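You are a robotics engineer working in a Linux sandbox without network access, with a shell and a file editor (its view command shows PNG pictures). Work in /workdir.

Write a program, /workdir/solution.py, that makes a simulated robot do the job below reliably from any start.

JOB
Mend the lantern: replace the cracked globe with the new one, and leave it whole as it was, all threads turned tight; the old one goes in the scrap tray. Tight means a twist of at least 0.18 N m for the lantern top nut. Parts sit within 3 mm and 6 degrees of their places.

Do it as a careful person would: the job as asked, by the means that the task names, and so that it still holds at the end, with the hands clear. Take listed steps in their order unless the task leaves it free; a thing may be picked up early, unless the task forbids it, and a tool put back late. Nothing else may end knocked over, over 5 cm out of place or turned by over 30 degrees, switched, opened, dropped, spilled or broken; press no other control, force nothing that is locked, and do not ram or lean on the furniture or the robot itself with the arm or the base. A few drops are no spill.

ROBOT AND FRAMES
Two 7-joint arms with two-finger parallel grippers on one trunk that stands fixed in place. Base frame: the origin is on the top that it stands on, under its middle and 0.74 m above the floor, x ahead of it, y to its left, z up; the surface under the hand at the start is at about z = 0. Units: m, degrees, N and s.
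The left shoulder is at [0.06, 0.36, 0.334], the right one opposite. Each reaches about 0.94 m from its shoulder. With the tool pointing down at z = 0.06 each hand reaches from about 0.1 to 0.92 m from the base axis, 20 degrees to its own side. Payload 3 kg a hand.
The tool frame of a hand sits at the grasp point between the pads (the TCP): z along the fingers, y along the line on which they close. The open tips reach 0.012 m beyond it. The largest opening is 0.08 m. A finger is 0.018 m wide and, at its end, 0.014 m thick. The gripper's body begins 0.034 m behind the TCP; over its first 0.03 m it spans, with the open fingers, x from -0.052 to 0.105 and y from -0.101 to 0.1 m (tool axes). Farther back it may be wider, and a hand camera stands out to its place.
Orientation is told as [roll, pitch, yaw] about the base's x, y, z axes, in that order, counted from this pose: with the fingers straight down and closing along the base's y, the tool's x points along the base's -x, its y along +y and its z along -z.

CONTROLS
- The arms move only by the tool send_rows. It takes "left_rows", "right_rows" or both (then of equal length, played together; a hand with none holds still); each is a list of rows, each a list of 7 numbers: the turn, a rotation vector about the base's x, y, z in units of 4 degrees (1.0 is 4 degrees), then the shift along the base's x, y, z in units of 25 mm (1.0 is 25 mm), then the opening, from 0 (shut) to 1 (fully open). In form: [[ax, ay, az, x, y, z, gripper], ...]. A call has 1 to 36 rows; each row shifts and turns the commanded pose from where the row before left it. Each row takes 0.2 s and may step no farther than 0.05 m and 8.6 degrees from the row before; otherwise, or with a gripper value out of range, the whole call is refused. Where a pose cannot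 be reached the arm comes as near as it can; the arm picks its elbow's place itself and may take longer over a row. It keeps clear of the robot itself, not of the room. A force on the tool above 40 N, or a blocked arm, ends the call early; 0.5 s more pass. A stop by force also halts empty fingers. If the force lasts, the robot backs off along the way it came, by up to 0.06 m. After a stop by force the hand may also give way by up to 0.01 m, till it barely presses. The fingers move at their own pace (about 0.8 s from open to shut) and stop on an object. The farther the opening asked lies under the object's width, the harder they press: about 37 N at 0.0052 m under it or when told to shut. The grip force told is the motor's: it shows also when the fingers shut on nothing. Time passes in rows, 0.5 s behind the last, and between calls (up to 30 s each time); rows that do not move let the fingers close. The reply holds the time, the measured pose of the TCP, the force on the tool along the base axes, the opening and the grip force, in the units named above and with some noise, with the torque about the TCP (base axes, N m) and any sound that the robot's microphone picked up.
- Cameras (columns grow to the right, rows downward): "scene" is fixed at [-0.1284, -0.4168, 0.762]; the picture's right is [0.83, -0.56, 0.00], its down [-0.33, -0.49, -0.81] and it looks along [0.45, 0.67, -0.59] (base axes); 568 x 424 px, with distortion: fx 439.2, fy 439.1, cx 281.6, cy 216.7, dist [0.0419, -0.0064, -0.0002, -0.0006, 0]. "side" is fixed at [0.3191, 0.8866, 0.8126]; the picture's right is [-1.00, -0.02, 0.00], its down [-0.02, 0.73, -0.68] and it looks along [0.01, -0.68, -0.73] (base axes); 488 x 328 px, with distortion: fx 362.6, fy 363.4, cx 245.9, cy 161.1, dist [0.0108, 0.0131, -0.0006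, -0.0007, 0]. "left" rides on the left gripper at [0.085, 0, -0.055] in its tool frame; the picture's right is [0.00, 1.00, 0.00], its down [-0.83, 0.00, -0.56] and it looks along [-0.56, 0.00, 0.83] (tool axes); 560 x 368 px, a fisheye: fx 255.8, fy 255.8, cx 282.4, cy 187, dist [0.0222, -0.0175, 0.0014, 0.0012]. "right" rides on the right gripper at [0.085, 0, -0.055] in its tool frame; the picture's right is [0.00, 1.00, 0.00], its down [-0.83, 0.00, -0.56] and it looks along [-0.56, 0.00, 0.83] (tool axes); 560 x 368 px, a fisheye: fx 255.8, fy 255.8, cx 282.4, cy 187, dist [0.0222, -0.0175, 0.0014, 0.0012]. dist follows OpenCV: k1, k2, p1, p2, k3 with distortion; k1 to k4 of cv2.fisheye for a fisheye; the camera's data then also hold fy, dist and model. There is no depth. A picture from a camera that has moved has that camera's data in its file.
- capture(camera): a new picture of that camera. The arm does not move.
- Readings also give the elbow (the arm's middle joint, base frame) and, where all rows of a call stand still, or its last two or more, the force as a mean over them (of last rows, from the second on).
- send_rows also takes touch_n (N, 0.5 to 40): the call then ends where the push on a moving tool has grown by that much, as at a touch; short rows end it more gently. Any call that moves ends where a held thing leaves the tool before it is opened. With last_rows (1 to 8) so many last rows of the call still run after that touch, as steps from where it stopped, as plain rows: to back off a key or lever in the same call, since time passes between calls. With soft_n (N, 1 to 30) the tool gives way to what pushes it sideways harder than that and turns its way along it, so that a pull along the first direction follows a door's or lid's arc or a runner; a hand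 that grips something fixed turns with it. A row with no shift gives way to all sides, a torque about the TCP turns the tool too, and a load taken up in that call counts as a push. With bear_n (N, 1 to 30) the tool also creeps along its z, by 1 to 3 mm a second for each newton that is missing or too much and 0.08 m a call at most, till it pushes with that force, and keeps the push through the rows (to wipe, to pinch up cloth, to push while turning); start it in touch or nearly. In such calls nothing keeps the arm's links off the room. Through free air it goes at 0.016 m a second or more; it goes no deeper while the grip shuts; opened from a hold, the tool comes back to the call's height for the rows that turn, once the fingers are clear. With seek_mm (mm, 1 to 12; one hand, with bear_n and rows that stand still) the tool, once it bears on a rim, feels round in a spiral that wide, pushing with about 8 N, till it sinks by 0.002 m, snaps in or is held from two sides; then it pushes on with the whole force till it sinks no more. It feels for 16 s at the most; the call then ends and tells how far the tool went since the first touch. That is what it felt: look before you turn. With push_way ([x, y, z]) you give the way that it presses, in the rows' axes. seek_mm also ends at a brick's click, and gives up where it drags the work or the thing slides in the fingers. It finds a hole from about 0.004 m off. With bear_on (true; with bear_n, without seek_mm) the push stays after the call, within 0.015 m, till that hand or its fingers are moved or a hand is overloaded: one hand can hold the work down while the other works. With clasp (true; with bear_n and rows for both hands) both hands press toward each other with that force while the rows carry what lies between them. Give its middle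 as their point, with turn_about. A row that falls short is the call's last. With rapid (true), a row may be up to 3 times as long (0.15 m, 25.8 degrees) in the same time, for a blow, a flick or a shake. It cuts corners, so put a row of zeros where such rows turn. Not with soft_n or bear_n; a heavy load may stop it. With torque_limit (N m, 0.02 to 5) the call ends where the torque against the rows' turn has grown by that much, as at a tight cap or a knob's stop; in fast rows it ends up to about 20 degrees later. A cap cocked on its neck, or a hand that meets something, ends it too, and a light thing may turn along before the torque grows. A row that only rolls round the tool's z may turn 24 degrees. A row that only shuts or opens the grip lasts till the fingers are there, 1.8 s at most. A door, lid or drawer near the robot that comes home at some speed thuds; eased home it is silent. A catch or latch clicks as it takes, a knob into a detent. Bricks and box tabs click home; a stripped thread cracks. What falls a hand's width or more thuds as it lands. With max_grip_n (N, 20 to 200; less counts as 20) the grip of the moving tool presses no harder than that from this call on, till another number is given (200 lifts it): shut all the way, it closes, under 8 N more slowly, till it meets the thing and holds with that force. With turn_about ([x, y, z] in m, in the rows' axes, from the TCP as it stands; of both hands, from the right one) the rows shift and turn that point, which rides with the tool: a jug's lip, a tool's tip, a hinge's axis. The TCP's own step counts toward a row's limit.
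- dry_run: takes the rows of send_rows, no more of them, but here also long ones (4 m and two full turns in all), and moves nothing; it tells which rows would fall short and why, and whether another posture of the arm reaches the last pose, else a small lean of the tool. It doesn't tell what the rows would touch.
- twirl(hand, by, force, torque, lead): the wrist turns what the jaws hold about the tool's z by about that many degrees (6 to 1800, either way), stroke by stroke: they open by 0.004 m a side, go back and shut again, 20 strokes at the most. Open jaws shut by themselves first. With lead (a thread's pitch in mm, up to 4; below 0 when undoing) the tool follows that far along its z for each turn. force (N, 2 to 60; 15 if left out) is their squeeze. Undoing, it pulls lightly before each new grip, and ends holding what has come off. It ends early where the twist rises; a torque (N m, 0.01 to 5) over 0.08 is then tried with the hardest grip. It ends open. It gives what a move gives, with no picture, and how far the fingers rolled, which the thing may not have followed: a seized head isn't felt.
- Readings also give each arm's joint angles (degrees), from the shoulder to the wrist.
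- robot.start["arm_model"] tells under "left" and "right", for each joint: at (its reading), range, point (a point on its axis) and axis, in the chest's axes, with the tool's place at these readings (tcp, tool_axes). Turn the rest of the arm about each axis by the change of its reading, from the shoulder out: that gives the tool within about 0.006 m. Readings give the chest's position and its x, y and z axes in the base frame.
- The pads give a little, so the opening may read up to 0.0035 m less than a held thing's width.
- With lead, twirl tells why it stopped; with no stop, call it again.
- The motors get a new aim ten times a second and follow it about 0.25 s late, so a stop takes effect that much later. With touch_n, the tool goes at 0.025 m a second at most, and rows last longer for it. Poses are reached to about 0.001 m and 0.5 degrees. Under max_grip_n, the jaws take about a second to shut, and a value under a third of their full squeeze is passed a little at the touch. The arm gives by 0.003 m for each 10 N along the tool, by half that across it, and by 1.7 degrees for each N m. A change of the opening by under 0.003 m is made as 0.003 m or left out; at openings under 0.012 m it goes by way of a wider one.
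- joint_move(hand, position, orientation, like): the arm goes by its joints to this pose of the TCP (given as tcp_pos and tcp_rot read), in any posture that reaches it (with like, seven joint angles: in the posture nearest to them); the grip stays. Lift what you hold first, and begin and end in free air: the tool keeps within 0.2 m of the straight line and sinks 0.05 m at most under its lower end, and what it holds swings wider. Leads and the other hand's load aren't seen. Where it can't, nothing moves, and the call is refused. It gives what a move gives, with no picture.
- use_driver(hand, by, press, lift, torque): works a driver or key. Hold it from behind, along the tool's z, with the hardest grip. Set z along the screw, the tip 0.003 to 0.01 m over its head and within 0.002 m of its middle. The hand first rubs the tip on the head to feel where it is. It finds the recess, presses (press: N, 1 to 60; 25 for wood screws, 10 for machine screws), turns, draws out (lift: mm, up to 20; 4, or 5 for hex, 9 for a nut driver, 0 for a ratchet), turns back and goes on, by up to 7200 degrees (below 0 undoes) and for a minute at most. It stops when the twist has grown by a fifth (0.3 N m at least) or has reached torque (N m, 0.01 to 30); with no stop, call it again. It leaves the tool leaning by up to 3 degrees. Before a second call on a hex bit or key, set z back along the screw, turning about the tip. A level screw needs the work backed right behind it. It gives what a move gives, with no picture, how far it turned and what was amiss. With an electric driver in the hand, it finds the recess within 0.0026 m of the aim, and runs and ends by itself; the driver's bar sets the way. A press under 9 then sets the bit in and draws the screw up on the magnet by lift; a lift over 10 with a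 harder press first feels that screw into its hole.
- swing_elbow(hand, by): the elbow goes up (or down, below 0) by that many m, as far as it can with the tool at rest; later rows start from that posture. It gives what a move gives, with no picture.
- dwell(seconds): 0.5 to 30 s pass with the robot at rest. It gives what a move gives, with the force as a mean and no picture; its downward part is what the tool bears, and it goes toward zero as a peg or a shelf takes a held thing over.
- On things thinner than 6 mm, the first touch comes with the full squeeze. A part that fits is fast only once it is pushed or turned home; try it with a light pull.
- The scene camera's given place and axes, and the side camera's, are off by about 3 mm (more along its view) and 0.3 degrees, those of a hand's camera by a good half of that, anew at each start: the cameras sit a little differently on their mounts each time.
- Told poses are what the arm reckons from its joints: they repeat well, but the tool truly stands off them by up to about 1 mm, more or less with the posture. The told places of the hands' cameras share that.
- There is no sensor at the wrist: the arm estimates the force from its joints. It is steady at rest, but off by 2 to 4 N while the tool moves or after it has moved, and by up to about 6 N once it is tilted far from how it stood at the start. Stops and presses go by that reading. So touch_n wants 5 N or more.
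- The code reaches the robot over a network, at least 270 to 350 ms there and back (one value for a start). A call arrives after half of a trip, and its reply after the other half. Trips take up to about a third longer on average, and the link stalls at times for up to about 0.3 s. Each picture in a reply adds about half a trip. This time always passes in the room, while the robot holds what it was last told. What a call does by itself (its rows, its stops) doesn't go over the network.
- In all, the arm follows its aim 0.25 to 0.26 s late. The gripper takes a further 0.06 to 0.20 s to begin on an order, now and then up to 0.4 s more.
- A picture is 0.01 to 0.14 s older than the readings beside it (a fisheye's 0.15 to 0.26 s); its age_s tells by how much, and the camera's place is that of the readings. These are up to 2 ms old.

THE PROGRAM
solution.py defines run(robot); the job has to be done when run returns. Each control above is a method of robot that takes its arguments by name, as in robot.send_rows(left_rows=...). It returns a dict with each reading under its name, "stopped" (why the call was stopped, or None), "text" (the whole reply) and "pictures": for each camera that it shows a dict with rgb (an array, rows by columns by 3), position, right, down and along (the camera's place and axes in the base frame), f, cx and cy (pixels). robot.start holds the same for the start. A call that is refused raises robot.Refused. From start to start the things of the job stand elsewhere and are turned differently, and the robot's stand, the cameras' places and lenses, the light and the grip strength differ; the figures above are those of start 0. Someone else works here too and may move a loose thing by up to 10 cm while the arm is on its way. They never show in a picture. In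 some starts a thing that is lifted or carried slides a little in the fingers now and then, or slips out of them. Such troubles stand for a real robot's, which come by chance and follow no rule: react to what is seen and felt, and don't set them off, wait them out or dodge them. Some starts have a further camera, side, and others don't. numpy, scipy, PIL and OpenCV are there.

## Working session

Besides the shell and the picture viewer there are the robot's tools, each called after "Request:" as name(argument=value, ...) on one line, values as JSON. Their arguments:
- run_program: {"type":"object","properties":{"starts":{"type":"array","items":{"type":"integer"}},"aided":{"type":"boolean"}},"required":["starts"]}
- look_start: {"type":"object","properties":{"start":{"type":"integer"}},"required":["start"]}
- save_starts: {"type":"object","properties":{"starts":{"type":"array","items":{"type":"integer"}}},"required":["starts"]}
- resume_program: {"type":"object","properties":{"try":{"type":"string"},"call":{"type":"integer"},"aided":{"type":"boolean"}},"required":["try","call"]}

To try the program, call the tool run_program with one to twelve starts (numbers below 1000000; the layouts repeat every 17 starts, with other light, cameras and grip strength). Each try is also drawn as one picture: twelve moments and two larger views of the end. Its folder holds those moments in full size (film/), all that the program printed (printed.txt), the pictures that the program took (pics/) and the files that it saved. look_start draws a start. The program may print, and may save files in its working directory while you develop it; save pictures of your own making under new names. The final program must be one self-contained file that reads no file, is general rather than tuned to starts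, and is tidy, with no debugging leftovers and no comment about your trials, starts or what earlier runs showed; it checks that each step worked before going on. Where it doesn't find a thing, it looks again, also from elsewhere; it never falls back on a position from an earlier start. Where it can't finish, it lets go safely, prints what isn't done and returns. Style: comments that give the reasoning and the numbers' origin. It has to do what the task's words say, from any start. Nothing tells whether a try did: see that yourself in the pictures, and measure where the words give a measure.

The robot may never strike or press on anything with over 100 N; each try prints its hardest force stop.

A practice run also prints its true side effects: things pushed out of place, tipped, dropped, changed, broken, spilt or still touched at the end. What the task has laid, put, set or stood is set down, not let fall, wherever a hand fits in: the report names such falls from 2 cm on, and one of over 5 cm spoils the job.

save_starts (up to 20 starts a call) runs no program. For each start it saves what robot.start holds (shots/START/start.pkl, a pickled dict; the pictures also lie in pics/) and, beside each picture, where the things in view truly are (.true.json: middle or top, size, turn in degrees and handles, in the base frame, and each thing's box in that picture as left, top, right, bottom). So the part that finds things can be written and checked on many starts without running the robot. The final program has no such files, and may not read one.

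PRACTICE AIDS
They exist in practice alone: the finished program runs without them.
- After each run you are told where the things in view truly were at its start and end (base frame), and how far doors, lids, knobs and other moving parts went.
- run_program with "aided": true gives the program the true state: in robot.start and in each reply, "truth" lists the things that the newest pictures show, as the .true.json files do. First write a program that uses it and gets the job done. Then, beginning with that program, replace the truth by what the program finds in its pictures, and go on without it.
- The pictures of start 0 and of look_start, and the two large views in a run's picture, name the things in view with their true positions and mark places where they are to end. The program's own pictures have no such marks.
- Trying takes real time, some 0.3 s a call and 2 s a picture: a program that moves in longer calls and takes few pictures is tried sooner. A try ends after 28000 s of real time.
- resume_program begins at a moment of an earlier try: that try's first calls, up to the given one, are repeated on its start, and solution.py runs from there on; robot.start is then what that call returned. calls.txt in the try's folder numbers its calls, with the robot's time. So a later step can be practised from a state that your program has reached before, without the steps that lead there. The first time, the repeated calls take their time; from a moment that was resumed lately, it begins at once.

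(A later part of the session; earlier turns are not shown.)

```bash
cd /workdir; cat src/e_bench.py src/i_job.py
```

```text
class Bench:
    """What stands where, and how the working arm gets about without touching it."""

    def __init__(self, robot):
        readings = dict(robot.start)
        self.robot = robot
        self.arm, self.other = Arm(robot, readings, "left"), Arm(robot, readings, "right")
        self.room = Room()
        self.things = {}      # name: Body, of everything that is not in the hand
        self.stack = []       # the names of the parts on the lantern, bottom to top
        self.askew = False    # the top one is not surely in its seat, and must come off again
        self.missing = None   # the name of a thing that is not where it was
        self.held = None      # the name of the part in the hand
        self.in_hand = None   # its Body in the tool's frame
        self.held_width = 0.0
        self.chosen = []      # the poses that the present step has chosen
        self.shunned = []     # those of steps that went wrong
        self.awkward = []     # places on the table that have proved too cramped
        self.wrong_arm = False   # the working arm has found no way, and is to hand over

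    @property
    def load(self):
        return self.in_hand.carried_to(*self.arm.pose)

    def bodies(self, *but):
        return [body for name, body in self.things.items() if name not in but]

    def clearance(self, poses, joints, opening, ignore=()):
        """The least gap that the hand, its load and the forearm keep to anything else."""
        hand = hand_spheres(opening)
        if self.held:
            hull = self.in_hand.hull()
            hand = np.vstack([hand, np.column_stack([hull, np.zeros(len(hull))])])
        spheres = np.vstack([np.column_stack([place + hand[:, :3] @ axes.T, hand[:, 3]]) for place, axes in poses]
                            + [self.arm.link_spheres(angles) for angles in joints])
        middles, radii = spheres[:, :3], spheres[:, 3]
        others = self.other.link_spheres(self.other.joints, whole=True)
        gaps = [self.room.gap(middles),
                # The robot itself keeps its arms some 20 mm apart.
                (np.linalg.norm(middles[:, None] - others[:, :3], axis=-1) - others[:, 3] - 0.02).min(1),
                np.where(radii > 12.5 * MM, middles[:, 2], 1.0)]   # only the fingers may go down to the table
        gaps += [body.gap(middles) for body in self.bodies(*ignore)]
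        return (np.min(gaps, 0) - radii).min()

    def rate(self, pose, rise, opening, ignore=()):
        """How well the hand can come straight down to a pose from `rise` above it, from 0 to 2:
        by the room left in the joints (full marks at 25 degrees) and round the hand (at 40 mm).
        Below 0 if it will not do."""
        poses = [(pose[0] + share * rise * UP, pose[1]) for share in (0, 0.4, 1)]
        joints, margin = [None], 25.0
        for place, axes in poses:
            angles, room = self.arm.inverse(place, axes, joints[-1])
            joints.append(angles)
            margin = min(margin, room)
            if margin < 4:
                return -1.0
        gap = self.clearance(poses, joints[1:], opening, ignore)
        return margin / 25 + min(gap / 0.04, 1) if gap > 3 * MM else -1.0

    def gap_along(self, way):
        return self.clearance(way, [self.arm.inverse(*pose)[0] for pose in way[::3]], self.arm.opening)

    def climb(self, pose, height, lean):
        """A clear way from a pose up to a height, or None. It leans so much away from the other arm,
        whose shoulder overhangs its foot. Where that would graze something or overstretch the
        arm, it leans to another side instead, by preference towards the arm's own shoulder."""
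        arm, (place, axes) = self.arm, pose
        away = (place - self.other.shoulder) * [1, 1, 0]
        sides = [lean * unit(away) * (np.linalg.norm(away) < 0.35)]
        sides += [far * level(arm.bearing(place) + veer) for far in (0.4, 1) for veer in (180, 120, -120, 60, -60, 0)]
        # Where there is little room to begin with, in the joints or round the hand, it only must not get less.
        margin, gap = min(arm.inverse(*pose)[1] - 1, 10), min(self.gap_along([pose]) - MM, 5 * MM)
        for side in sides:
            way = arm.way([pose, (place + (height - place[2]) * (UP + side), axes)])
            if arm.inverse(*way[-1])[1] > margin and self.gap_along(way) > gap:
                return way
        return None

    def routes(self, place, axes):
        """Ways to a pose, each as (up, across, down): across at the lowest height that keeps 20 mm
        from everything. Later ones lean their ups and downs, or go by a handy midway point."""
        arm, start = self.arm, self.arm.aim[0]
        midway = arm.shoulder + 0.45 * unit((start + place - 2 * arm.shoulder) * [1, 1, 0])
        midway_axes = turn(np.radians(arm.bearing(midway) + arm.mid_twist + 90 - heading_of(axes[:, 1])) * UP) @ axes
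        for lean, detour in [(0, False), (0.4, False), (0, True), (0.4, True), (1, False), (1, True)]:
            for height in np.arange(max(start[2], place[2]), 0.52, 0.025):
                up, down = self.climb(arm.aim, height, lean), self.climb((place, axes), height, lean)
                if not (up and down):
                    break
                across = arm.way([up[-1], *[(np.r_[midway[:2], height], midway_axes)] * detour, down[-1]])
                if self.gap_along(across) > 0.02:
                    yield up, across, down[::-1]
                    break

    def go(self, place, axes, onward=None):
        """Go to a pose through free air, and make sure that the arm can go on from there to the
        place `onward`. Gives False, with the hand somewhere in free air, if it cannot.

        The elbow drifts on a long way, so the way is tried out and gone piece by piece."""
        arm = self.arm
        for up, across, down in self.routes(place, axes):
            pieces = [up] + [across[first:first + 19] for first in range(0, len(across) - 1, 18)] + [down]
            if not arm.can_follow(up + pieces[1][1:]):
                continue
            for piece in pieces:
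                if piece is not up:
                    arm.raise_elbow()
                way = [arm.aim] + piece[1:]
                beyond = arm.way([way[-1], (onward, axes)])[1:] if piece is down and onward is not None else []
                moves = np.abs(np.array(arm.rows(way))[:, :6]).max() > 0.03
                if (moves or beyond) and piece is not up and not arm.can_follow(way + beyond):
                    return False
                if moves:
                    close = piece is down and self.clearance(way, [], arm.opening) < 0.02
                    self.check(arm.send(arm.rows(way), **({"touch_n": 12} if close else {})))
            return True
        return False

    def keep_low(self, goal):
        """A load should not have farther to fall than it must. So it is carried and turned low, by way
        of a stop as near as may be beside the higher end of its way, and changes height only there."""
        (low, _), (high, axes) = sorted([self.arm.aim, goal], key=lambda pose: pose[0][2])
        way, rise = (low - high) * [1, 1, 0], high[2] - low[2]
        for distance in np.arange(0.12, np.linalg.norm(way) - 0.03, 0.02):
            stop = high + distance * unit(way) - rise * UP, axes
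            if rise > 0.08 and self.gap_along([stop]) > 0.022 and self.rate(stop, rise, self.arm.opening) > 1:
                self.go(*stop)
                break

    def hover(self, poses, rise, opening, ignore=()):
        """Bring the hand to `rise` above the best of these poses, and give that pose. Less
        turning counts as a little better, and each mishap in a like pose as clearly worse."""
        arm = self.arm

        def drawbacks(place, axes):
            mishaps = sum(np.linalg.norm(place - a) < 0.03 and np.linalg.norm(turn_between(axes, r)) < 0.45
                          for a, r in self.shunned)
            return abs(arm.twist(place, axes) - arm.twist(*arm.aim)) / 900 + 0.6 * mishaps

        worths = [self.rate(pose, rise, opening, ignore) for pose in poses]
        ranked = sorted((drawbacks(*poses[i]) - worth, i) for i, worth in enumerate(worths) if worth > 0)
        for _, i in ranked[:6]:
            place, axes = poses[i]
            self.chosen.append(poses[i])
            if self.held:
                self.keep_low((place + rise * UP, axes))
            if self.go(place + rise * UP, axes, onward=place):
                return place, axes
        raise NoWay(f"the {arm.side} hand finds no clear way to {np.round(poses[0][0], 2)}")

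    def check(self, stopped, touch=False):
        """After a move: the load must still be held, and only an expected touch may have stopped it."""
        if self.held and ("left the tool" in (stopped or "") or self.arm.opening < self.held_width - 5 * MM):
            name, self.held = self.held, None
            self.things[name] = Body(PARTS[name].shape, self.load.middle * [1, 1, 0])
            self.missing = name
            raise Unfinished(f"the {name} slipped out of the fingers")
        if stopped and not (touch and "force" in stopped):
            raise Unfinished(f"the hand was stopped: {stopped}")

    def move(self, place=None, axes=None, **options):
        self.check(self.arm.move(place, axes, **options))

    def rise(self, height, step=0.01):
        self.move(self.arm.aim[0] + height * UP, step=step)

    def free_spots(self, radius, near):
        """Bare places on the table for a thing of this radius, the handiest first."""
        spots = Plan(near, 0.5, 0.02).points(0.0).reshape(-1, 3)
        low, mid, high = (np.min([self.room.gap(points)] + [body.gap(points) for body in self.bodies()], 0)
                          for points in (spots + height * UP for height in (8 * MM, 0.12, 0.22)))
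        reach, apart = (np.linalg.norm((spots - arm.shoulder)[:, :2], axis=1) for arm in (self.arm, self.other))
        # The open fingers want some 60 mm beside the thing, the palm and camera 160 mm round it, and a
        # slanted wrist 380 mm from the other arm; an arm is at ease 0.42 to 0.62 m from its shoulder.
        # Above all the wrist wants 110 mm from anything tall, even after someone has moved the thing by 100 mm.
        lacks = [0.06 + radius - low, 0.16 - mid, 0.38 - apart, abs(reach - 0.52) - 0.1, 2 * (0.21 - high)]
        lacks += [abs(apart - 0.52) - 0.1] * self.wrong_arm
        lacks += [0.1 - np.linalg.norm((spots - place)[:, :2], axis=1) for place in self.awkward]
        cost = np.linalg.norm(spots - near, axis=1) + 4 * np.maximum(lacks, 0).sum(0)
        cost[low < radius + 0.025] = np.inf
        for _ in range(12):
            if np.isfinite(cost.min()):
                spot = spots[cost.argmin()]
                cost[np.linalg.norm(spots - spot, axis=1) < 0.05] = np.inf
                yield spot

    def untwist(self):
        """The shoulder may turn over as the elbow drifts, after which the elbow cannot be raised
        fully. High over the table the arm can go back to its usual posture."""
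        if abs(self.arm.joints[2]) > np.pi / 2 and self.go(*self.arm.home):
            self.arm.change_posture(self.arm.inverse(*self.arm.pose)[0])

    def change_arms(self):
        """Put the working arm away and take the other."""
        self.go(*self.arm.station(-15, 0.42, 0.42))
        if not self.arm.park():
            raise NoWay(f"the {self.arm.side} arm cannot make way")
        self.arm, self.other = self.other, self.arm
        if self.arm.tcp[2] > 0.55 and not self.arm.go_home():
            raise NoWay(f"the {self.arm.side} arm cannot come back")
class Job(NutRunner):
    """The job as a list of what must be true, of which the first that is not gets seen to.
    So after a slip, or when a thing was moved, the work goes on from how things then stand."""

    def __init__(self, robot):
        super().__init__(robot)
        self.inspected = False
        self.trouble = None      # what went wrong in the last step
        self.troubles = []       # all that went wrong so far, in words
        self.changes = 0

    @property
    def scrapped(self):
        return "old globe" in self.things and self.in_tray(self.things["old globe"].middle)

    @property
    def sound(self):
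        """Whether all that is on the lantern may stay there."""
        return self.stack == MENDED[:len(self.stack)] and not self.askew

    def next_step(self):
        if self.trouble:
            return self.back_off
        if not self.overview:
            return self.survey
        if self.wrong_arm:
            return self.put_aside if self.held else self.change_arms
        if not self.arm.mount.known and self.missing != "base":
            return self.calibrate
        if self.missing:
            return self.search
        if "new globe" not in (*self.things, self.held):
            return self.find_new_globe
        if self.held == "old globe":
            return self.scrap if self.slant > -20 else self.put_aside   # any lower, the camera would meet the rim
        if self.held:
            due = self.sound and self.scrapped and self.held == MENDED[len(self.stack)]
            well_held = abs(self.slant - PARTS[self.held].slant) < 8 and not self.fumbled
            if well_held and self.in_hand.shape is UPTURNED_RING:
                return self.turn_over
            return self.seat if due and well_held else self.put_aside
        if self.stack[-1:] == ["nut"] and not self.sound:
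            return self.take_nut_off
        if not (self.sound and self.scrapped and self.stack == MENDED):
            return self.pick
        if not self.tight:
            return self.tighten
        return None if self.inspected else self.inspect

    def find_new_globe(self):
        """Its faint outline takes a calibrated camera; nothing is undone before it is found."""
        self.find("new globe", self.overview)

    def change_arms(self):
        self.changes += 1
        if self.changes > 6:
            raise Hopeless("neither arm finds a way")
        super().change_arms()
        self.wrong_arm = False

    def reach_for(self, name):
        """Open over a part, and give the place for the grip. Space that no picture has covered counts
        as solid, so a look round may make room. If there is still none for the proper grip, any
        other will do to bring the part into the open."""
        try:
            return self.look_over(name, self.proper_grips(name))
        except NoWay:
            list(self.look_round(self.things[name].middle))
        try:
            return self.look_over(name, self.proper_grips(name))
        except NoWay:
            if name in self.stack:
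                raise
            self.awkward.append(self.things[name].middle)
        return self.look_over(name, self.other_grips(name))

    def pick(self):
        """Take the next part: off the lantern, for the tray, or for the lantern; but first any that
        has fallen onto something else."""
        name = self.stack[-1] if not self.sound else MENDED[len(self.stack)] if self.scrapped else "old globe"
        name = next((other for other, body in self.things.items() if body.propped), name)
        self.untwist()
        self.close_on(name, self.reach_for(name))
        self.take_up(name)

    def back_off(self):
        """After a mishap: let go of anything that is not the load, and get clear of the rod."""
        arm, trouble, self.trouble = self.arm, self.trouble, None
        self.wrong_arm = self.wrong_arm or isinstance(trouble, NoWay)
        if arm.tcp[2] < 0.3:
            if not self.held:
                arm.bear(0)
                arm.grip(arm.opening + 0.016)
            lowest = min(arm.tcp[2] - 0.012, self.load.sole[2] if self.held else 1.0)
            self.rise(self.clear_of_rod(lowest) if np.linalg.norm((arm.tcp - self.lantern)[:2]) < 0.06 else 0.03)

    def inspect(self):
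        """A last look at the old globe in the tray, and at the lantern from clear above."""
        self.look_over("old globe", self.grips("old globe", [0, 25, 45]))
        over = self.lantern + (ROD_TOP + 0.1) * UP
        self.hover([(over, tool_axes(heading)) for heading in self.arm.headings(over)], 0, self.arm.opening)
        self.sight_lantern(self.look())
        self.inspected = True

    def work(self):
        """The job is some 20 steps long, and a mishap adds up to 6."""
        for _ in range(90):
            step = self.next_step()
            if step is None:
                return
            self.chosen = []
            try:
                step()
            except Unfinished as trouble:
                if self.troubles.count(str(trouble)) == 6:
                    raise Hopeless(f"again and again {trouble}") from trouble
                print(f"Trying again: {trouble}.")
                self.troubles.append(str(trouble))
                self.trouble = trouble
                self.shunned += self.chosen
        raise Hopeless("too much went wrong")

    def give_up(self, reason):
        """Set any load down, on a free place or else straight below, and say what is left to do."""
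        for step in (self.back_off, self.put_aside, self.set_down_here):
            try:
                if self.held or step == self.back_off:
                    step()
            except Unfinished as trouble:
                print(f"While stopping: {trouble}.")
        left = [f"the {name} is not on the lantern" for name in MENDED if name not in self.stack]
        left += ["the old globe is not in the tray"] * (not self.scrapped) + ["the nut is not tight"] * (not self.tight)
        print(f"Not done, as {reason}: {'; '.join(left) or 'the last check is missing'}.")

    def set_down_here(self):
        self.lower(self.load.sole * [1, 1, 0])
        self.let_go(self.load.sole[2], 0.1)


def run(robot):
    job = Job(robot)
    try:
        job.work()
        print("Done: the lantern is whole with the new globe, and the old globe is in the tray.")
    except Hopeless as reason:
        job.give_up(reason)
```

```bash
cd /workdir; cat src/f_sight.py src/h_nut.py
```

```text
RESTING = [0.01, 0.01, 0.6 * MM, 0, 0, 0]   # a fit's slack for a thing on its support; z for the arm's own error
ROLLING = [0.01, 0.01, 0.6 * MM, 0, 0, 0.25]   # for a tube on its side, which may also point anywhere
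PROPPED = [0.01, 0.01, 8 * MM, 0.25, 0.25, 0]   # for a flat part that has fallen onto something
ON_ROD = [0.3 * MM, 0.3 * MM, 4 * MM, 0, 0, 0]   # for a part whose hole runs up and down the rod
AROUND = [0 * UP] + [5 * MM * level(heading) for heading in (0, 90, 180, 270)]

# What each thing looks like from above, as (cue, height, inner and outer radius, weight).
LOOKS = {
    "base": [("teal", 0.04, 0.04, 0.055, 1.0), ("teal", 0.03, 0.07, 0.08, -0.5)],
    "nut": [("yellow", 0.012, 0, 0.011, 1.0), ("yellow", 0.012, 0.025, 0.035, -1.0)],
    "hood": [("teal", 0.006, 0.008, 0.04, 1.0), ("teal", 0.006, 0.05, 0.06, -1.0)],
    "ring": [("grey", 0.021, 0.005, 0.02, 1.0), ("grey", 0.012, 0.04, 0.05, -1.0)],
    "old globe": [("soot", 0.035, 0, 0.026, 1.0), ("soot", 0.035, 0.06, 0.07, -1.0)],
    "new globe": [("line", 0.07, 0.0255, 0.028, 1.0), ("line", 0.07, 0, 0.021, -0.7),
                  ("line", 0.07, 0.033, 0.04, -0.5)],
    "lying globe": [("glass", 0.028, 0, 0.026, 1.0), ("glass", 0.028, 0.05, 0.06, -1.0)],
}
# Where to look from, as (bearing, distance): the first four cover the middle of the table.
STATIONS = [(30, 0.51), (50, 0.4), (62, 0.6), (47, 0.67), (0, 0.4), (0, 0.65), (28, 0.76), (-30, 0.45), (80, 0.42)]
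# Close looks at the lantern, as (height, twist, slant); the first, high one shows what stands round it.
ROUND_LANTERN = [(0.29, 0, 0), (0.245, -115, 0), (0.25, -45, 35), (0.24, -25, 0), (0.24, 65, 0), (0.24, 135, 0),
                 (0.25, 95, 30)]


class Lookout(Bench):
    """Finding things, and keeping track of them."""

    def __init__(self, robot):
        super().__init__(robot)
        self.overview = []   # the first pictures of the whole table

    def look(self):
        view = self.arm.look()
        self.room.carve(view)
        return view

    def in_the_way(self, *but):
        return self.bodies(*but) + ([self.load] if self.held else [])

    @property
    def lantern(self):
        return self.things["base"].foot

    def lantern_parts(self):
        """What a fit of the lantern goes by: not the nut, whose height varies, nor a globe, which has play."""
        return ["base"] + [name for name in self.stack if name in ("ring", "hood")]

    def shift_lantern(self, foot):
        shift = foot - self.lantern
        for name in ["base", *self.stack]:
            self.things[name] = self.things[name].shifted(shift)

    def seat_of(self, name):
        return self.lantern + PARTS[name].seat * UP

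    def seated(self, name):
        return resting(name, self.seat_of(name))

    def in_tray(self, place):
        """Whether a place is over the tray's floor, however the tray is turned."""
        return "tray" in self.things and np.linalg.norm((place - self.things["tray"].foot)[:2]) < 0.06

    def survey(self):
        """Look the table over with both hands' cameras, and find the lantern and the tray."""
        for picture in self.robot.start["pictures"].values():
            if picture.get("model") != "fisheye":
                self.room.carve(View(picture))
        self.go(*self.arm.station(-15, 0.42, 0.42))
        views = [self.look()]
        self.change_arms()
        self.stack = ["old globe", *MENDED[1:]]
        self.things["base"] = Body(BASE, 0 * UP)
        self.things.update({name: self.seated(name) for name in self.stack})
        self.find("base", views)
        self.find("tray", views)
        self.overview = views

    def tour(self, poses):
        """Pictures from those of these poses that the hand can get to."""
        for pose in poses:
            if self.rate(pose, 0, self.arm.opening) > 0 and self.go(*pose):
                yield self.look()

    def look_round(self, place):
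        """Pictures of a place from four sides, from just above the tallest thing."""
        over = np.r_[place[:2], Room.TALLEST + 0.025]
        headings = self.arm.bearing(over) + self.arm.mid_twist + np.array([-135, -45, 45, 135])
        return self.tour([(over - 0.08 * level(heading), tool_axes(heading)) for heading in headings])

    def find(self, name, views):
        """Find a thing anywhere, in the last five of these pictures; station after station adds one."""
        stations = self.tour([self.arm.station(*station) for station in STATIONS])
        while len(views) < 5 or not self.spot(name, views[-5:], Plan(), afar=True):
            views.append(next(stations, None))
            if views[-1] is None:
                raise NoWay(f"the {name} is nowhere to be seen")
        self.room.forget(self.things[name].middle, self.things[name].shape.radius + 0.02)

    def search(self):
        """Find the missing thing: near where it last was, or else anywhere on the table."""
        last = self.things[self.missing].middle
        views = list(self.look_round(last))
        if not (views and self.spot(self.missing, views, Plan(last, 0.2))):
            self.find(self.missing, [])
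        self.missing = None

    def slid(self, name, views, bodies):
        """These guesses at a part, each slid onto the edges near it; the likeliest first."""
        scans = [scan(views, body, self.in_the_way(name)) for body in bodies]
        return [body for _, body in sorted(scans, key=lambda one: -one[0])]

    def guesses(self, name, views, plan):
        """Where and how a thing may be, as (bodies, slack) to fit. Its colours place it well on the
        bare table, but up to 20 mm off if it is see-through or stands next to something."""
        def places(look):
            return [place + TRAY_FLOOR * self.in_tray(place) * UP
                    for _, place in plan.peaks(plan.score(views, LOOKS[look]), 0.3)]

        if name == "base":
            parts = [self.things[part] for part in self.lantern_parts()]
            return [([body.shifted(place - self.lantern) for body in parts], RESTING) for place in places(name)]
        guesses = []
        for shape in [PARTS[name].shape] + [UPTURNED_RING] * (name == "ring"):
            standing = [Body(shape, place) for place in places(name)]
            guesses += [([body], RESTING) for body in standing + self.slid(name, views, standing)[:2]]
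            if name in ("ring", "hood"):
                guesses += [([body.shifted(lift * MM * UP)], PROPPED) for body in standing[:2] for lift in (6, 18)]
        if "globe" in name:
            lying = [resting(name, place, heading) for heading in range(0, 180, 12)
                     for place in places("lying globe" if name == "new globe" else name)[:3]]
            guesses += [([body], ROLLING) for body in self.slid(name, views, lying)[:4]]
        last = self.things.get(name)   # a slip is noticed up to 0.1 m farther along the hand's way
        if last and np.linalg.norm((last.foot - self.lantern)[:2]) < 0.12 and all(
                PARTS[part].seat < PARTS[name].seat for part in self.stack if part != name):
            dropped_on = self.seated(name).shifted(THREAD_LENGTH * UP * (name == "nut"))
            guesses.append(([dropped_on], RESTING if "globe" in name else ON_ROD))
        return guesses

    def spot(self, name, views, plan, afar=False):
        """Look for a thing on a part of the table; gives whether it was found. Clutter reaches
        a weight of about 1.5 at most, so what shows only faintly from afar gets a closer look."""
        if name == "tray":
            middle = find_tray(views)
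            if middle is not None:
                self.things[name] = Body(TRAY, middle)
            return middle is not None
        others = self.in_the_way(name, *(["base", *self.stack] if name == "base" else []))
        fits = []
        for bodies, slack in self.guesses(name, views, plan):
            one = fit(views, bodies, slack, others=others, reaches=(12, 8, 4, 2.5, 2))
            # What comes out level is fitted better as resting. Heights come out up to 3 mm too low, not more.
            if one.body.propped == (slack is PROPPED) and one.body.hull()[:, 2].min() > -6 * MM:
                fits.append(one)
        if name != "base":   # a part is either beside the lantern, or on it and no lower than its seat
            fits = [one for one in fits if np.linalg.norm((one.body.middle - self.lantern)[:2]) > BASE.radius
                    or one.body.foot[2] > PARTS[name].seat - 2.5 * MM]
        # In full view the ring's right way up fits better by 0.2 or more; in doubt it is taken as upright.
        found = max(fits, key=lambda one: (min(one.weight, 2), one.share - 0.1 * (one.body.shape is UPTURNED_RING)),
                    default=None)
        if found and afar and 0.8 < found.weight < 3:
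            return self.spot(name, views + list(self.look_round(found.body.middle)), Plan(found.body.middle, 0.1))
        if found is None or found.weight < 2:
            return False
        if name == "base":
            self.shift_lantern(found.body.foot)
        else:
            dropped_on = bool(found.body.middle[2] > 0.08)
            self.askew = dropped_on or (self.askew and name not in self.stack)   # it may have caught on an edge
            self.things[name] = found.body
            self.stack = [part for part in self.stack if part != name] + [name] * dropped_on
        return True

    def lose(self, name):
        self.missing = name
        raise Unfinished(f"the {name} is not where it was")

    def sight_lantern(self, view):
        names = self.lantern_parts()
        found = best_fit([view], [self.things[name].shifted(-self.lantern[2] * UP) for name in names], RESTING, AROUND,
                         others=self.in_the_way(*names), reaches=(12, 6, 3, 2))
        if not found.sure():
            self.lose("base")
        self.shift_lantern(found.body.foot)

    def sight(self, name, view, slack=RESTING):
        """Fit a part anew, near where it should be. Streaks in a lying globe's glass would catch
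        a wide search for edges, so there the outline is first slid into place as a whole."""
        body, shifts, reaches = self.things[name], np.array(AROUND), (12, 6, 3, 2)
        if body.propped:
            slack = np.multiply(PROPPED, 0.2)   # one picture tells its height and lean less well than four did
        elif body.lying:
            turned = [resting(name, body.sole, heading_of(body.axis) + degrees) for degrees in range(-6, 7, 3)]
            body, slack, shifts, reaches = self.slid(name, [view], turned)[0], ROLLING, 0.4 * shifts, reaches[1:]
        found = best_fit([view], [body], slack, shifts, others=self.in_the_way(name), reaches=reaches)
        if not found.sure(0.4 if body.shape.clear else 0.55):   # a pale line is lost against anything pale
            self.lose(name)
        self.things[name] = found.body
        return found.body

    def calibrate(self):
        """Find how the working hand's camera truly sits. Seen from all sides and at a slant, the
        lantern only stands in one and the same place if the camera's error is allowed for."""
        arm = self.arm
        middle = arm.bearing(self.lantern) + arm.mid_twist
        views = list(self.tour([(self.lantern + height * UP, tool_axes(middle + twist, slant))
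                                for height, twist, slant in ROUND_LANTERN]))
        if len(views) < 3:
            raise NoWay("the hand cannot get round the lantern")
        names = self.lantern_parts()
        found = fit(views, [self.things[name] for name in names], RESTING, others=self.in_the_way(*names),
                    reaches=(12, 8, 4, 2.5, 2, 2), mount=arm.mount)
        if not found.sure():
            arm.mount.error = np.zeros(6)
            self.lose("base")
        arm.mount.known = True
        self.shift_lantern(found.body.foot)
PITCH = MM
TIGHT = 0.18          # N m, as the task asks
PRESS = 20            # N; the lantern is so light that without a press it would turn with the nut
TURNING_GRIP = 18.5 * MM   # the TCP over the nut's foot: the pads may slide 5 mm before they meet the hood


class NutRunner(Handler):
    """Undoing and tightening the nut, in strokes of the wrist that press the lantern onto the table."""

    def __init__(self, robot):
        super().__init__(robot)
        self.tight = False

    def sweep(self):
        """The ends of the widest range of headings in which the hand is free to turn the nut."""
        place, headings = self.seat_of("nut") + PARTS["nut"].grip * UP, self.arm.headings(self.lantern)
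        free = [self.rate((place, tool_axes(heading)), 0.04, 0.04, ["base", *self.stack]) > 0 for heading in headings]
        labels, count = ndimage.label(free)
        widest = max((headings[labels == label] for label in range(1, count + 1)), key=len, default=[])
        if len(widest) < 7:
            raise NoWay("the hand has no room to turn the nut")
        return widest[0], widest[-1]

    def sight_nut(self, heading):
        """Look at the nut from just over it; gives how far it stands over its seat, to about 1 mm."""
        self.arm.asked = 0.042
        self.untwist()
        if not self.go(self.seat_of("nut") + 0.06 * UP, tool_axes(heading)):
            raise NoWay("the hand cannot get over the nut")
        return self.sight_on_lantern("nut", self.look())

    def grip_nut(self, height, force):
        """Close on the rod's axis, with the TCP so high over the nut's foot."""
        self.close_on("nut", np.r_[self.lantern[:2], self.things["nut"].foot[2] + height], force)

    def release_nut(self):
        self.check(self.arm.bear(0))
        self.arm.grip(0.042)
        self.rise(0.04)

    def stroke(self, degrees):
        """One long turn of the running nut. With its upper arm upright the arm may press harder
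        than reckoned; what it overshoots by, beyond the reading's 4 N of error, is first taken off."""
        self.check(self.arm.bear(PRESS))
        excess = np.clip(self.arm.reading("force")[2] - PRESS - 4, 0, PRESS / 2)
        if excess:
            self.check(self.arm.bear(PRESS - excess))
        self.check(self.arm.bear(PRESS - excess, degrees, PITCH * degrees / 360))

    def ease(self, degrees, force):
        """Turn by a few degrees under the press. Where the nut resists, the pads slip round it and
        so slide down, which takes the press away; then the grip is first taken anew."""
        arm = self.arm
        if arm.tcp[2] < self.things["nut"].foot[2] + TURNING_GRIP - 2.5 * MM:
            self.check(arm.bear(0))
            arm.grip(0.032)
            self.grip_nut(TURNING_GRIP, force)
            self.check(arm.bear(PRESS))
        self.check(arm.bear(PRESS, degrees))

    def break_loose(self):
        """The pads may slip by 30 degrees before they bite, and the thread binds over 30 more."""
        self.grip_nut(TURNING_GRIP, 200)
        self.check(self.arm.bear(PRESS))
        for _ in range(12):
            self.ease(7, 200)
        self.release_nut()

    def nut_is_free(self):
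        """Lift the nut a little and see whether the lantern stays behind; if not, set both back."""
        lift, names = 6 * MM, self.lantern_parts()
        self.rise(lift, step=2 * MM)
        found = best_fit([self.look()], [self.things[name] for name in names], ON_ROD, [0 * UP, lift * UP],
                         others=self.bodies(*names), reaches=(6, 3, 2))
        if found.sure(0.45) and found.body.foot[2] - self.lantern[2] < lift / 2:
            return True
        self.rise(-lift, step=2 * MM)
        self.release_nut()
        return False

    def take_nut_off(self):
        """Undo what is left of the thread and a turn more; after that, half a turn at a
        time. More would be no better: a nut that is turned on and on over the thread's end binds."""
        first, last = self.sweep()
        self.tight = False
        left = THREAD_LENGTH - max(self.sight_nut(first), 0)
        if left > THREAD_LENGTH - 2 * MM:
            self.break_loose()
            self.sight_nut(first)
        for degrees in (360 * (left / PITCH + 1) if left > MM else 0, 180, 180, 180):
            strokes = int(np.ceil(degrees / (last - first)))
            for _ in range(strokes):
                self.grip_nut(TURNING_GRIP, 200)
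                self.stroke(degrees / strokes)
                self.release_nut()
                self.sight_nut(first)
            self.grip_nut(PARTS["nut"].grip, 200)
            if self.nut_is_free():
                self.things["nut"] = Body(NUT, self.arm.tcp - PARTS["nut"].grip * UP)
                return self.take_up("nut")
            self.sight_nut(first)
        raise Unfinished("the nut does not come off")

    def turn_home(self, degrees, force):
        """Turn the nut on in small steps; gives the twist that it stood at its stop, or None.

        Each reading errs by some 0.08 N m, so one alone proves nothing. The stop is met when readings
        in a row exceed the asked twist by 0.2 N m in all; with a free nut they come to 0.08 at most."""
        self.check(self.arm.bear(PRESS))
        twists = []
        for _ in range(int(degrees / 7)):
            self.ease(-7, force)
            twists.append(self.arm.torque)
            excess = sum(twists) - TIGHT * len(twists)
            if excess > 0.2:
                return np.mean(twists)
            if excess < 0:
                twists = []
        return None

    def tighten(self):
        """Run the nut down, in long strokes while it is over 2 mm from its seat, until two strokes
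        in a row have met its stop. The squeeze is kept to 32 N, so that at the stop the pads slip
        before the lantern does; only if nine turns have not done, the hardest one is used."""
        (first, last), stops = self.sweep(), []
        for turns in np.arange(0, 12, (last - first) / 360):
            height, force = self.sight_nut(last), 32 if turns < 9 else 200
            if len(stops) == 2:
                break
            self.grip_nut(TURNING_GRIP, force)
            if height > 2 * MM and not stops:
                self.stroke(first - last)
            else:
                twist = self.turn_home(last - first, force)
                stops = stops + [twist] if twist else []
            self.release_nut()
        self.tight = len(stops) == 2 and height < 2.5 * MM
        if not self.tight:
            self.askew = True
            raise Unfinished("the nut does not run down to its seat")
        print(f"The nut is tight: it stood a twist of {stops[0]:.2f} and then of {stops[1]:.2f} N m.")
```

```bash
cd /workdir; cat src/a_geo.py src/d_arm.py
```

```text
"""Mend the gas lantern: undo the top nut, lift off the hood, the vent ring and the cracked globe,
stand that in the scrap tray, build the lantern up again round the new globe and tighten the nut.

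One arm does the work while the other keeps out of its way. The parts are solids of revolution:
each is found by its colour and then placed to a fraction of a millimetre by fitting its outline
to the hand camera's pictures. Lengths are in metres and angles in degrees, unless noted.
"""
import cv2
import numpy as np
from scipy import ndimage
from scipy.spatial.transform import Rotation

MM = 0.001
UP = np.array([0.0, 0.0, 1.0])
FINGERS_DOWN = np.diag([-1.0, 1.0, -1.0])   # the tool's axes at roll = pitch = yaw = 0


def turn(vector):
    """The rotation matrix of a rotation vector (radians)."""
    return cv2.Rodrigues(np.asarray(vector, float))[0]


def turn_between(start, end):
    """The rotation vector (radians, base axes) that takes one set of axes to another."""
    return Rotation.from_matrix(end @ start.T).as_rotvec()


def unit(vector):
    return vector / max(np.linalg.norm(vector), 1e-12)


def level(heading):
    """The level unit vector with this heading (degrees from the base's x)."""
    return np.array([np.cos(np.radians(heading)), np.sin(np.radians(heading)), 0.0])


def heading_of(vector):
    return np.degrees(np.arctan2(vector[1], vector[0]))


def degrees_between(a, b):
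    return np.degrees(np.arccos(np.clip(unit(a) @ unit(b), -1, 1)))


def tool_axes(heading, slant=0.0):
    """Fingers down and the hand camera facing the heading; a slant leans the back of the
    hand that way, which brings the camera over the TCP (straight above it at 57 degrees)."""
    return turn(np.radians(heading) * UP) @ turn([0, np.radians(slant), 0]) @ FINGERS_DOWN


def axes_along(axis):
    """Any right-handed axes whose z is the given one."""
    x = unit(np.cross([0.0, 1.0, 0.0] if abs(axis[1]) < 0.9 else UP, axis))
    return np.column_stack([x, np.cross(axis, x), axis])


class Shape:
    """A solid of revolution. Sizes are given in mm as (radius, height over its foot).

    outline: its outer profile, bottom to top.  rims: circles that show as sharp edges.
    walls: (radius, from, to) of cylinders whose outline shows.  lines: circles that show
    as a thin pale line (the end of a glass tube).  bore: the radius of a hollow middle.
    """

    def __init__(self, outline, rims=(), walls=(), lines=(), bore=0.0, clear=False):
        self.r, self.z = np.array(outline, float).T * MM
        self.z = self.z + 1e-7 * np.arange(len(self.z))   # np.interp wants rising heights
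        self.rims, self.walls, self.lines = (np.array(x, float) * MM for x in (rims, walls, lines))
        self.bore, self.clear = bore * MM, clear
        self.radius, self.height = self.r.max(), self.z[-1]

    def radius_at(self, z):
        return np.interp(z, self.z, self.r, left=-1.0, right=-1.0)


class Body:
    """A shape at a place: the middle of its foot, and its axis."""

    def __init__(self, shape, foot, axis=UP):
        self.shape, self.foot, self.axis = shape, np.array(foot, float), unit(np.array(axis, float))

    def at(self, height):
        return self.foot + height * self.axis

    @property
    def middle(self):
        return self.at(self.shape.height / 2)

    @property
    def lean(self):
        return degrees_between(self.axis, UP)

    @property
    def lying(self):
        return self.lean > 45

    @property
    def propped(self):
        """Whether it rests with one side on something else."""
        return 4 < self.lean <= 45

    @property
    def sole(self):
        """The middle of what it rests on, standing or lying."""
        return self.middle - self.shape.radius * UP if self.lying else self.foot

    def shifted(self, shift):
        return Body(self.shape, self.foot + shift, self.axis)

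    def seen_from(self, origin, axes):
        return Body(self.shape, axes.T @ (self.foot - origin), axes.T @ self.axis)

    def carried_to(self, origin, axes):
        return Body(self.shape, origin + axes @ self.foot, axes @ self.axis)

    def cylindrical(self, points):
        offset = points - self.foot
        z = offset @ self.axis
        return np.sqrt(np.maximum((offset * offset).sum(-1) - z * z, 0)), z

    def gap(self, points):
        """The distance from these points to the body's outer hull; 0 inside it."""
        r, z = self.cylindrical(points)
        heights = np.union1d(self.shape.z, np.arange(0, self.shape.height, 3 * MM))
        beside = np.maximum(r[..., None] - self.shape.radius_at(heights), 0)
        return np.hypot(beside, z[..., None] - heights).min(-1)

    def hull(self):
        """Points round the body's outer profile."""
        a = np.linspace(0, 2 * np.pi, 10, False)
        rings = [np.column_stack([r * np.cos(a), r * np.sin(a), 0 * a + z]) for r, z in zip(self.shape.r, self.shape.z)]
        return self.foot + np.concatenate(rings) @ axes_along(self.axis).T


# The parts' sizes, measured in close pictures taken with the hand camera from many sides.
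NUT = Shape([(12.85, 0), (12.85, 12.6), (12, 13)], walls=[(13, 1, 12)],
            rims=[(12.85, 0.1), (13, 12.6), (4.4, 13)])
HOOD = Shape([(43.9, 0), (43.9, 2.1), (15.9, 11), (15.9, 24.4), (15, 25)], walls=[(16, 13, 24)],
             rims=[(43.9, 2.1), (15.9, 11), (16.1, 24.4), (3.45, 25.1)])
RING = Shape([(24.5, 0), (24.5, 6), (29, 6), (29, 9), (22, 9), (22, 21)], walls=[(22, 10, 20)],
             rims=[(29, 9.2), (22, 21.2), (3.4, 21.2)])
UPTURNED_RING = Shape([(22, 0), (22, 12), (29, 12), (29, 15), (24, 15), (24, 21)], rims=[(29, 15), (24, 21)])
NEW_GLOBE = Shape([(28, 0), (28, 70)], lines=[(26.9, 70.2)], bore=25.5, clear=True)
OLD_GLOBE = Shape([(28, 0), (28, 70)], rims=[(28, 70), (25.7, 70)], walls=[(28, 8, 68)], bore=25.5)
LYING_GLOBE = Shape([(28, 0), (28, 70)], rims=[(28, 0), (28, 70)], walls=[(28, 4, 66)], bore=25.5)   # either one
SOLID_GLOBE = Shape([(30, 0), (30, 70)])   # for what a globe hides, with a margin
BASE = Shape([(60.5, 0), (60.5, 34.4), (50.5, 47.5), (13, 56), (13, 73), (34.3, 73), (34.3, 83), (3, 83), (3, 197)],
             rims=[(60.6, 34.4), (50.5, 47.6), (34.4, 83.2), (31.1, 83)], walls=[(3, 150, 195)])
TRAY = Shape([(100, 0), (100, 30)], clear=True)   # the circle round it; it hides nothing
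ROD_TOP = BASE.height
TRAY_FLOOR = 4 * MM
THREAD_LENGTH = 6 * MM   # how far over its seat the nut rests before its thread has taken


class Part:
    """A part of the lantern: its shape, the height of its foot in the whole lantern, and how it
    is held: the TCP's height over its foot and its width there (all mm), the hand's slant
    (degrees) and the most that the fingers may squeeze (N; 200 is no limit)."""

    def __init__(self, shape, seat, grip, width, slant=0.0, force=200):
        self.shape, self.seat, self.grip, self.width = shape, seat * MM, grip * MM, width * MM
        self.slant, self.force = slant, force


# The fingertips, 12 mm beyond the TCP, stay some 2 mm over whatever lies under them. The ring is
# held a little higher, or the rod would meet the palm. The rod stands 50 mm out of a globe, so
# a globe is held at a slant that lets the rod pass the palm, and, being glass, gently.
PARTS = {
    "nut": Part(NUT, 187, 13.7, 25),
    "hood": Part(HOOD, 162, 25.2, 32),
    "ring": Part(RING, 141, 24.5, 44),
    "old globe": Part(OLD_GLOBE, 77, 58, 56, slant=45, force=20),
    "new globe": Part(NEW_GLOBE, 77, 58, 56, slant=45, force=20),
}
UPTURNED = Part(UPTURNED_RING, 141, 20, 58)   # a ring that has fallen on its head is held by its flange
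MENDED = ["new globe", "ring", "hood", "nut"]   # bottom to top, as the leaflet lists them


def resting(name, place, heading=None):
    """A part on the level support at this place: upright, or a globe on its side along a heading."""
    if heading is None:
        return Body(PARTS[name].shape, place)
    axis = level(heading)
    return Body(LYING_GLOBE, place + LYING_GLOBE.radius * UP - LYING_GLOBE.height / 2 * axis, axis)
class Unfinished(Exception):
    """A step did not work."""


class NoWay(Unfinished):
    """This arm cannot get there, or cannot see it; the other one may."""


class Hopeless(Exception):
    """Trying again would not help."""


def hand_spheres(opening):
    """The hand and flange as spheres (x, y, z, radius in the tool's frame): the task's
    figures, filled in from pictures of one hand taken with the other. All but the fingers'
    are some 5 mm too large, because spheres leave a box's corners bare."""
    half = opening / 2 / MM
    spheres = [(-40, 0, -50, 24), (-40, 0, -75, 24), (90, 0, -60, 30), (55, 0, -75, 20),   # cameras
               (0, 0, -120, 53), (0, 0, -160, 55), (0, 65, -150, 43), (0, 0, -210, 59), (0, 0, -255, 59)]
    spheres += [(0, y, -56, 27) for y in range(-80, 81, 20)] + [(0, y, -88, 39) for y in range(-78, 79, 26)]
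    for side in (-1, 1):
        spheres += [(0, side * (half + 7), 3, 9), (0, side * (half + 17), -18, 12)]
    return np.array(spheres, float) * MM


class Arm:
    """One arm: its readings, its kinematics and its moves. A pose is (place, axes)."""

    def __init__(self, robot, readings, side):
        self.robot, self.readings, self.side = robot, readings, side
        self.mount = Mount()
        self.asked = 0.08   # the opening last asked for
        self.aim = self.pose   # the commanded pose, which each row moves on from
        self.idle_torques = []   # what was read about the vertical with empty jaws
        model = readings["arm_model"][side]
        chest, axes = np.array(readings["chest position"]), np.array(readings["chest axes"]).T
        self.rest, self.limits = np.radians(model["at"]), np.radians(model["range"])
        self.pivots = chest + np.array(model["point"]) @ axes.T
        self.hinges = np.array([unit(axes @ axis) for axis in np.array(model["axis"])])
        self.rest_tcp = chest + axes @ model["tcp"]
        self.rest_axes = Rotation.from_matrix(axes @ np.array(model["tool_axes"]).T).as_matrix()
        self.shoulder = self.pivots[1]
        # The two arms' joints count in mirrored senses. "Twist" is the hand's heading against
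        # the arm's own; the last joint allows some 165 degrees to either side of mid_twist.
        self.sense = np.sign(self.hinges[0, 2])
        self.mid_twist = -self.sense * np.degrees(self.limits[6].mean())
        self.home = self.station(0, 0.45, 0.45)

    def reading(self, name):
        return np.array(self.readings[f"{self.side}_{name}"], float)

    @property
    def tcp(self):
        return self.reading("tcp_pos")

    @property
    def axes(self):
        return Rotation.from_euler("xyz", self.reading("tcp_rot"), degrees=True).as_matrix() @ FINGERS_DOWN

    @property
    def pose(self):
        return self.tcp, self.axes

    @property
    def opening(self):
        return float(self.reading("grip_width"))

    @property
    def joints(self):
        return np.radians(self.reading("joint angles"))

    @property
    def torque(self):
        """The torque on the hand about the vertical, less the reading's offset of up to 0.16 N m."""
        return self.reading("moment")[2] - np.median(self.idle_torques[-50:])

    def bearing(self, place):
        return heading_of(place - self.shoulder)

    def twist(self, place, axes):
        """A pose's twist; of its two values near the last joint's ends, the hand's own if it is there."""
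        twist = heading_of(axes[:, 1]) - 90 - self.bearing(place)
        here = degrees_between(axes[:, 1], self.axes[:, 1]) < 3
        near = self.mid_twist + here * 0.5 * (-self.sense * np.degrees(self.joints[6]) - self.mid_twist)
        return (twist - near + 180) % 360 - 180 + near

    def headings(self, place):
        """The headings that the last joint allows the hand at a place, 15 degrees apart."""
        return self.bearing(place) + self.mid_twist + np.arange(-135, 136, 15)

    def station(self, bearing, distance, height=0.38):
        """A pose high over the table with the camera looking down: so far from the shoulder, in
        a direction counted from straight ahead towards the other arm."""
        heading = self.sense * bearing
        return self.shoulder * [1, 1, 0] + distance * level(heading) + height * UP, tool_axes(heading, 27)

    def forward(self, joints):
        """The TCP, its axes, and each joint's point and axis at these joint angles."""
        axes, shift = np.eye(3), np.zeros(3)
        pivots, hinges = np.empty((7, 3)), np.empty((7, 3))
        for i in range(7):
            pivots[i], hinges[i] = axes @ self.pivots[i] + shift, axes @ self.hinges[i]
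            axes = axes @ turn(self.hinges[i] * (joints[i] - self.rest[i]))
            shift = pivots[i] - axes @ self.pivots[i]
        return axes @ self.rest_tcp + shift, axes @ self.rest_axes, pivots, hinges

    def inverse(self, place, axes, joints=None):
        """Joint angles for a pose, by damped steps from the given ones or from elbow up, and
        the least room left to a joint's end in degrees (-1 if the pose is not reached)."""
        if joints is None:
            joints = np.radians([self.sense * self.bearing(place), 15, 0, 110, 0, 55,
                                 -self.sense * self.twist(place, axes)])
        for _ in range(25):
            tcp, reached, pivots, hinges = self.forward(joints)
            miss = np.r_[place - tcp, 0.3 * turn_between(reached, axes)]
            if np.linalg.norm(miss) < MM:
                return joints, np.degrees(np.abs(self.limits - joints[:, None]).min())
            jacobian = np.vstack([np.cross(hinges, tcp - pivots).T, 0.3 * hinges.T])
            step = jacobian.T @ np.linalg.solve(jacobian @ jacobian.T + 2e-4 * np.eye(6), miss)
            joints = np.clip(joints + step * min(1, 0.4 / np.abs(step).max()), *self.limits.T)
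        return joints, -1.0

    def link_spheres(self, joints, whole=False):
        """The wrist and forearm, or the whole arm, as spheres, by the links' width in pictures.
        The forearm bends out round the wrist, to 135 mm on the side of the other arm."""
        _, _, pivots, hinges = self.forward(joints)
        shoulder, elbow, wrist = pivots[1], pivots[3], pivots[5]
        middles = list(np.linspace(wrist, elbow, 5))
        middles += [middles[i] + out * self.sense * hinges[5] for i, out in enumerate((0.065, 0.045))]
        if whole:
            middles += [*np.linspace(elbow, shoulder, 5), *np.linspace(shoulder, shoulder * [1, 1, 0.4], 5)]
        return np.column_stack([middles, np.full(len(middles), 0.08)])

    def call(self, control, **arguments):
        try:
            reply = getattr(self.robot, control)(**arguments)
        except self.robot.Refused as refusal:
            raise Unfinished(f"the robot refused {control}: {refusal}") from refusal
        self.readings.update({k: v for k, v in reply.items() if k.startswith(("left_", "right_"))})
        self.aim = self.pose
        if self.reading("grip_force") < 5:
            self.idle_torques.append(self.reading("moment")[2])
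        return reply

    def look(self):
        picture = self.robot.capture(camera=self.side)["pictures"][self.side]
        return View(picture, self.mount, (self.tcp, self.axes, self.opening))

    def way(self, poses, step=0.035, swing=8.0):
        """Poses in steps of at most `step` m and `swing` degrees along straight lines through
        the given ones. The hand turns about the vertical the way its last joint allows."""
        way = [poses[0]]
        for (a, from_axes), (b, to_axes) in zip(poses, poses[1:]):
            veer = (self.bearing(b) - self.bearing(a) + 180) % 360 - 180
            spin = np.radians(self.twist(b, to_axes) - self.twist(a, from_axes) + veer) * UP
            if degrees_between(from_axes[:, 0], to_axes[:, 0]) + degrees_between(from_axes[:, 1], to_axes[:, 1]) < 20:
                spin = 0 * UP
            tip = turn_between(from_axes, turn(-spin) @ to_axes)
            count = int(np.ceil(max(np.linalg.norm(b - a) / step, 1e-3,
                                    np.degrees(np.linalg.norm(spin) + np.linalg.norm(tip)) / swing)))
            way += [(a + share * (b - a), turn(share * spin) @ turn(share * tip) @ from_axes)
                    for share in np.arange(1, count + 1) / count]
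        return way

    def rows(self, way):
        return [[float(x) for x in (*np.degrees(turn_between(r, s)) / 4, *(b - a) / 0.025, self.asked / 0.08)]
                for (a, r), (b, s) in zip(way, way[1:])]

    def still(self, count):
        return [[0.0] * 6 + [self.asked / 0.08]] * count

    def send(self, rows, pressing=False, **options):
        """Play rows, 36 to a call; gives why they were stopped, or None."""
        for first in range(0, len(rows), 36):
            part, (place, axes) = rows[first:first + 36], self.aim
            reply = self.call("send_rows", **{f"{self.side}_rows": part}, **options)
            if reply["stopped"] or "out of reach" in reply["text"]:
                # The measured pose is now the commanded one.
                return (reply["stopped"] or "out of reach").split(";")[0].split(": ")[-1]
            for row in np.array(part):
                place, axes = place + 0.025 * row[3:6], turn(np.radians(4 * row[:3])) @ axes
            # The hand lands some 0.3 mm to any side of the commanded pose, anew with each move,
            # so a reading corrects the reckoning only in part; under a load, not at all.
            share = 0.0 if pressing else 0.2 if np.linalg.norm(self.tcp - place) < 3 * MM else 1.0
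            self.aim = place + share * (self.tcp - place), turn(share * turn_between(axes, self.axes)) @ axes
        return None

    def can_follow(self, way):
        """Whether the robot, which also keeps clear of itself, would get all along this way."""
        every = int(np.ceil(len(way) / 35))
        rows = self.rows(way[:-1:every] + way[-1:])
        return "fall short" not in self.robot.dry_run(**{f"{self.side}_rows": rows})["text"]

    def move(self, place=None, axes=None, step=0.035, swing=8.0, **options):
        goal = (self.aim[0] if place is None else place, self.aim[1] if axes is None else axes)
        return self.send(self.rows(self.way([self.aim, goal], step, swing)), **options)

    def grip(self, opening, force=None):
        self.asked = float(np.clip(opening, 0, 0.08))
        self.send(self.still(1), **({"max_grip_n": force} if force else {}))

    def holds(self, width):
        """Whether the jaws have closed on something this wide. The pads give, so a right grip
        reads up to 3.5 mm under the width."""
        return abs(self.opening - width + MM) < 3 * MM

    def bear(self, force, degrees=0.0, rise=0.0):
        """Press straight down with about this force while the hand turns (anticlockwise from
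        above) and rises with a thread. Arm and pads are a spring of some 0.4 mm per N."""
        shift = self.tcp[2] + rise - 0.4 * MM * force - self.aim[0][2]
        count = int(np.ceil(max(abs(degrees) / 8, abs(shift) / (3 * MM), 1)))
        return self.send([[0, 0, degrees / count / 4, 0, 0, shift / count / 0.025, self.asked / 0.08]] * count, True)

    def change_posture(self, joints):
        """Go to these joint angles through free air; gives whether the robot could."""
        place, axes, _, _ = self.forward(joints)
        angles = Rotation.from_matrix(axes @ FINGERS_DOWN).as_euler("xyz", degrees=True)
        try:
            return not self.call("joint_move", hand=self.side, position=place.tolist(), orientation=angles.tolist(),
                                 like=np.degrees(joints).tolist())["stopped"]
        except Unfinished:
            return False

    def go_home(self):
        return self.change_posture(self.inverse(*self.home)[0])

    def park(self):
        """Stretched up and back to its own side, an arm takes the least room from the other one."""
        postures = (np.radians([back, 20, 0, 30, 0, 130, 0]) for back in (-120, -90, -60))
        return self.tcp[2] > 0.35 and any(self.change_posture(joints) for joints in postures)

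    def face_other(self, roll):
        """Point the hand level at the other arm's side, 70 mm short of the plane between them. At
        this reach and height the joints are at ease, and the palm is 50 mm over the tallest thing."""
        outward = -90 * self.sense
        joints, _ = self.inverse(np.array([0.52, 0, 0.42]) + 0.07 * level(outward), tool_axes(outward, 90))
        joints[6] -= np.radians(roll)
        return self.change_posture(joints)

    def raise_elbow(self):
        """Moves draw the elbow sideways, little by little; the plans count on it being up."""
        _, _, pivots, _ = self.forward(self.joints)
        sideways = unit(np.cross(pivots[5] - self.shoulder, UP))
        if abs((pivots[3] - self.shoulder) @ sideways) > 0.05:
            self.call("swing_elbow", hand=self.side, by=0.2)
```

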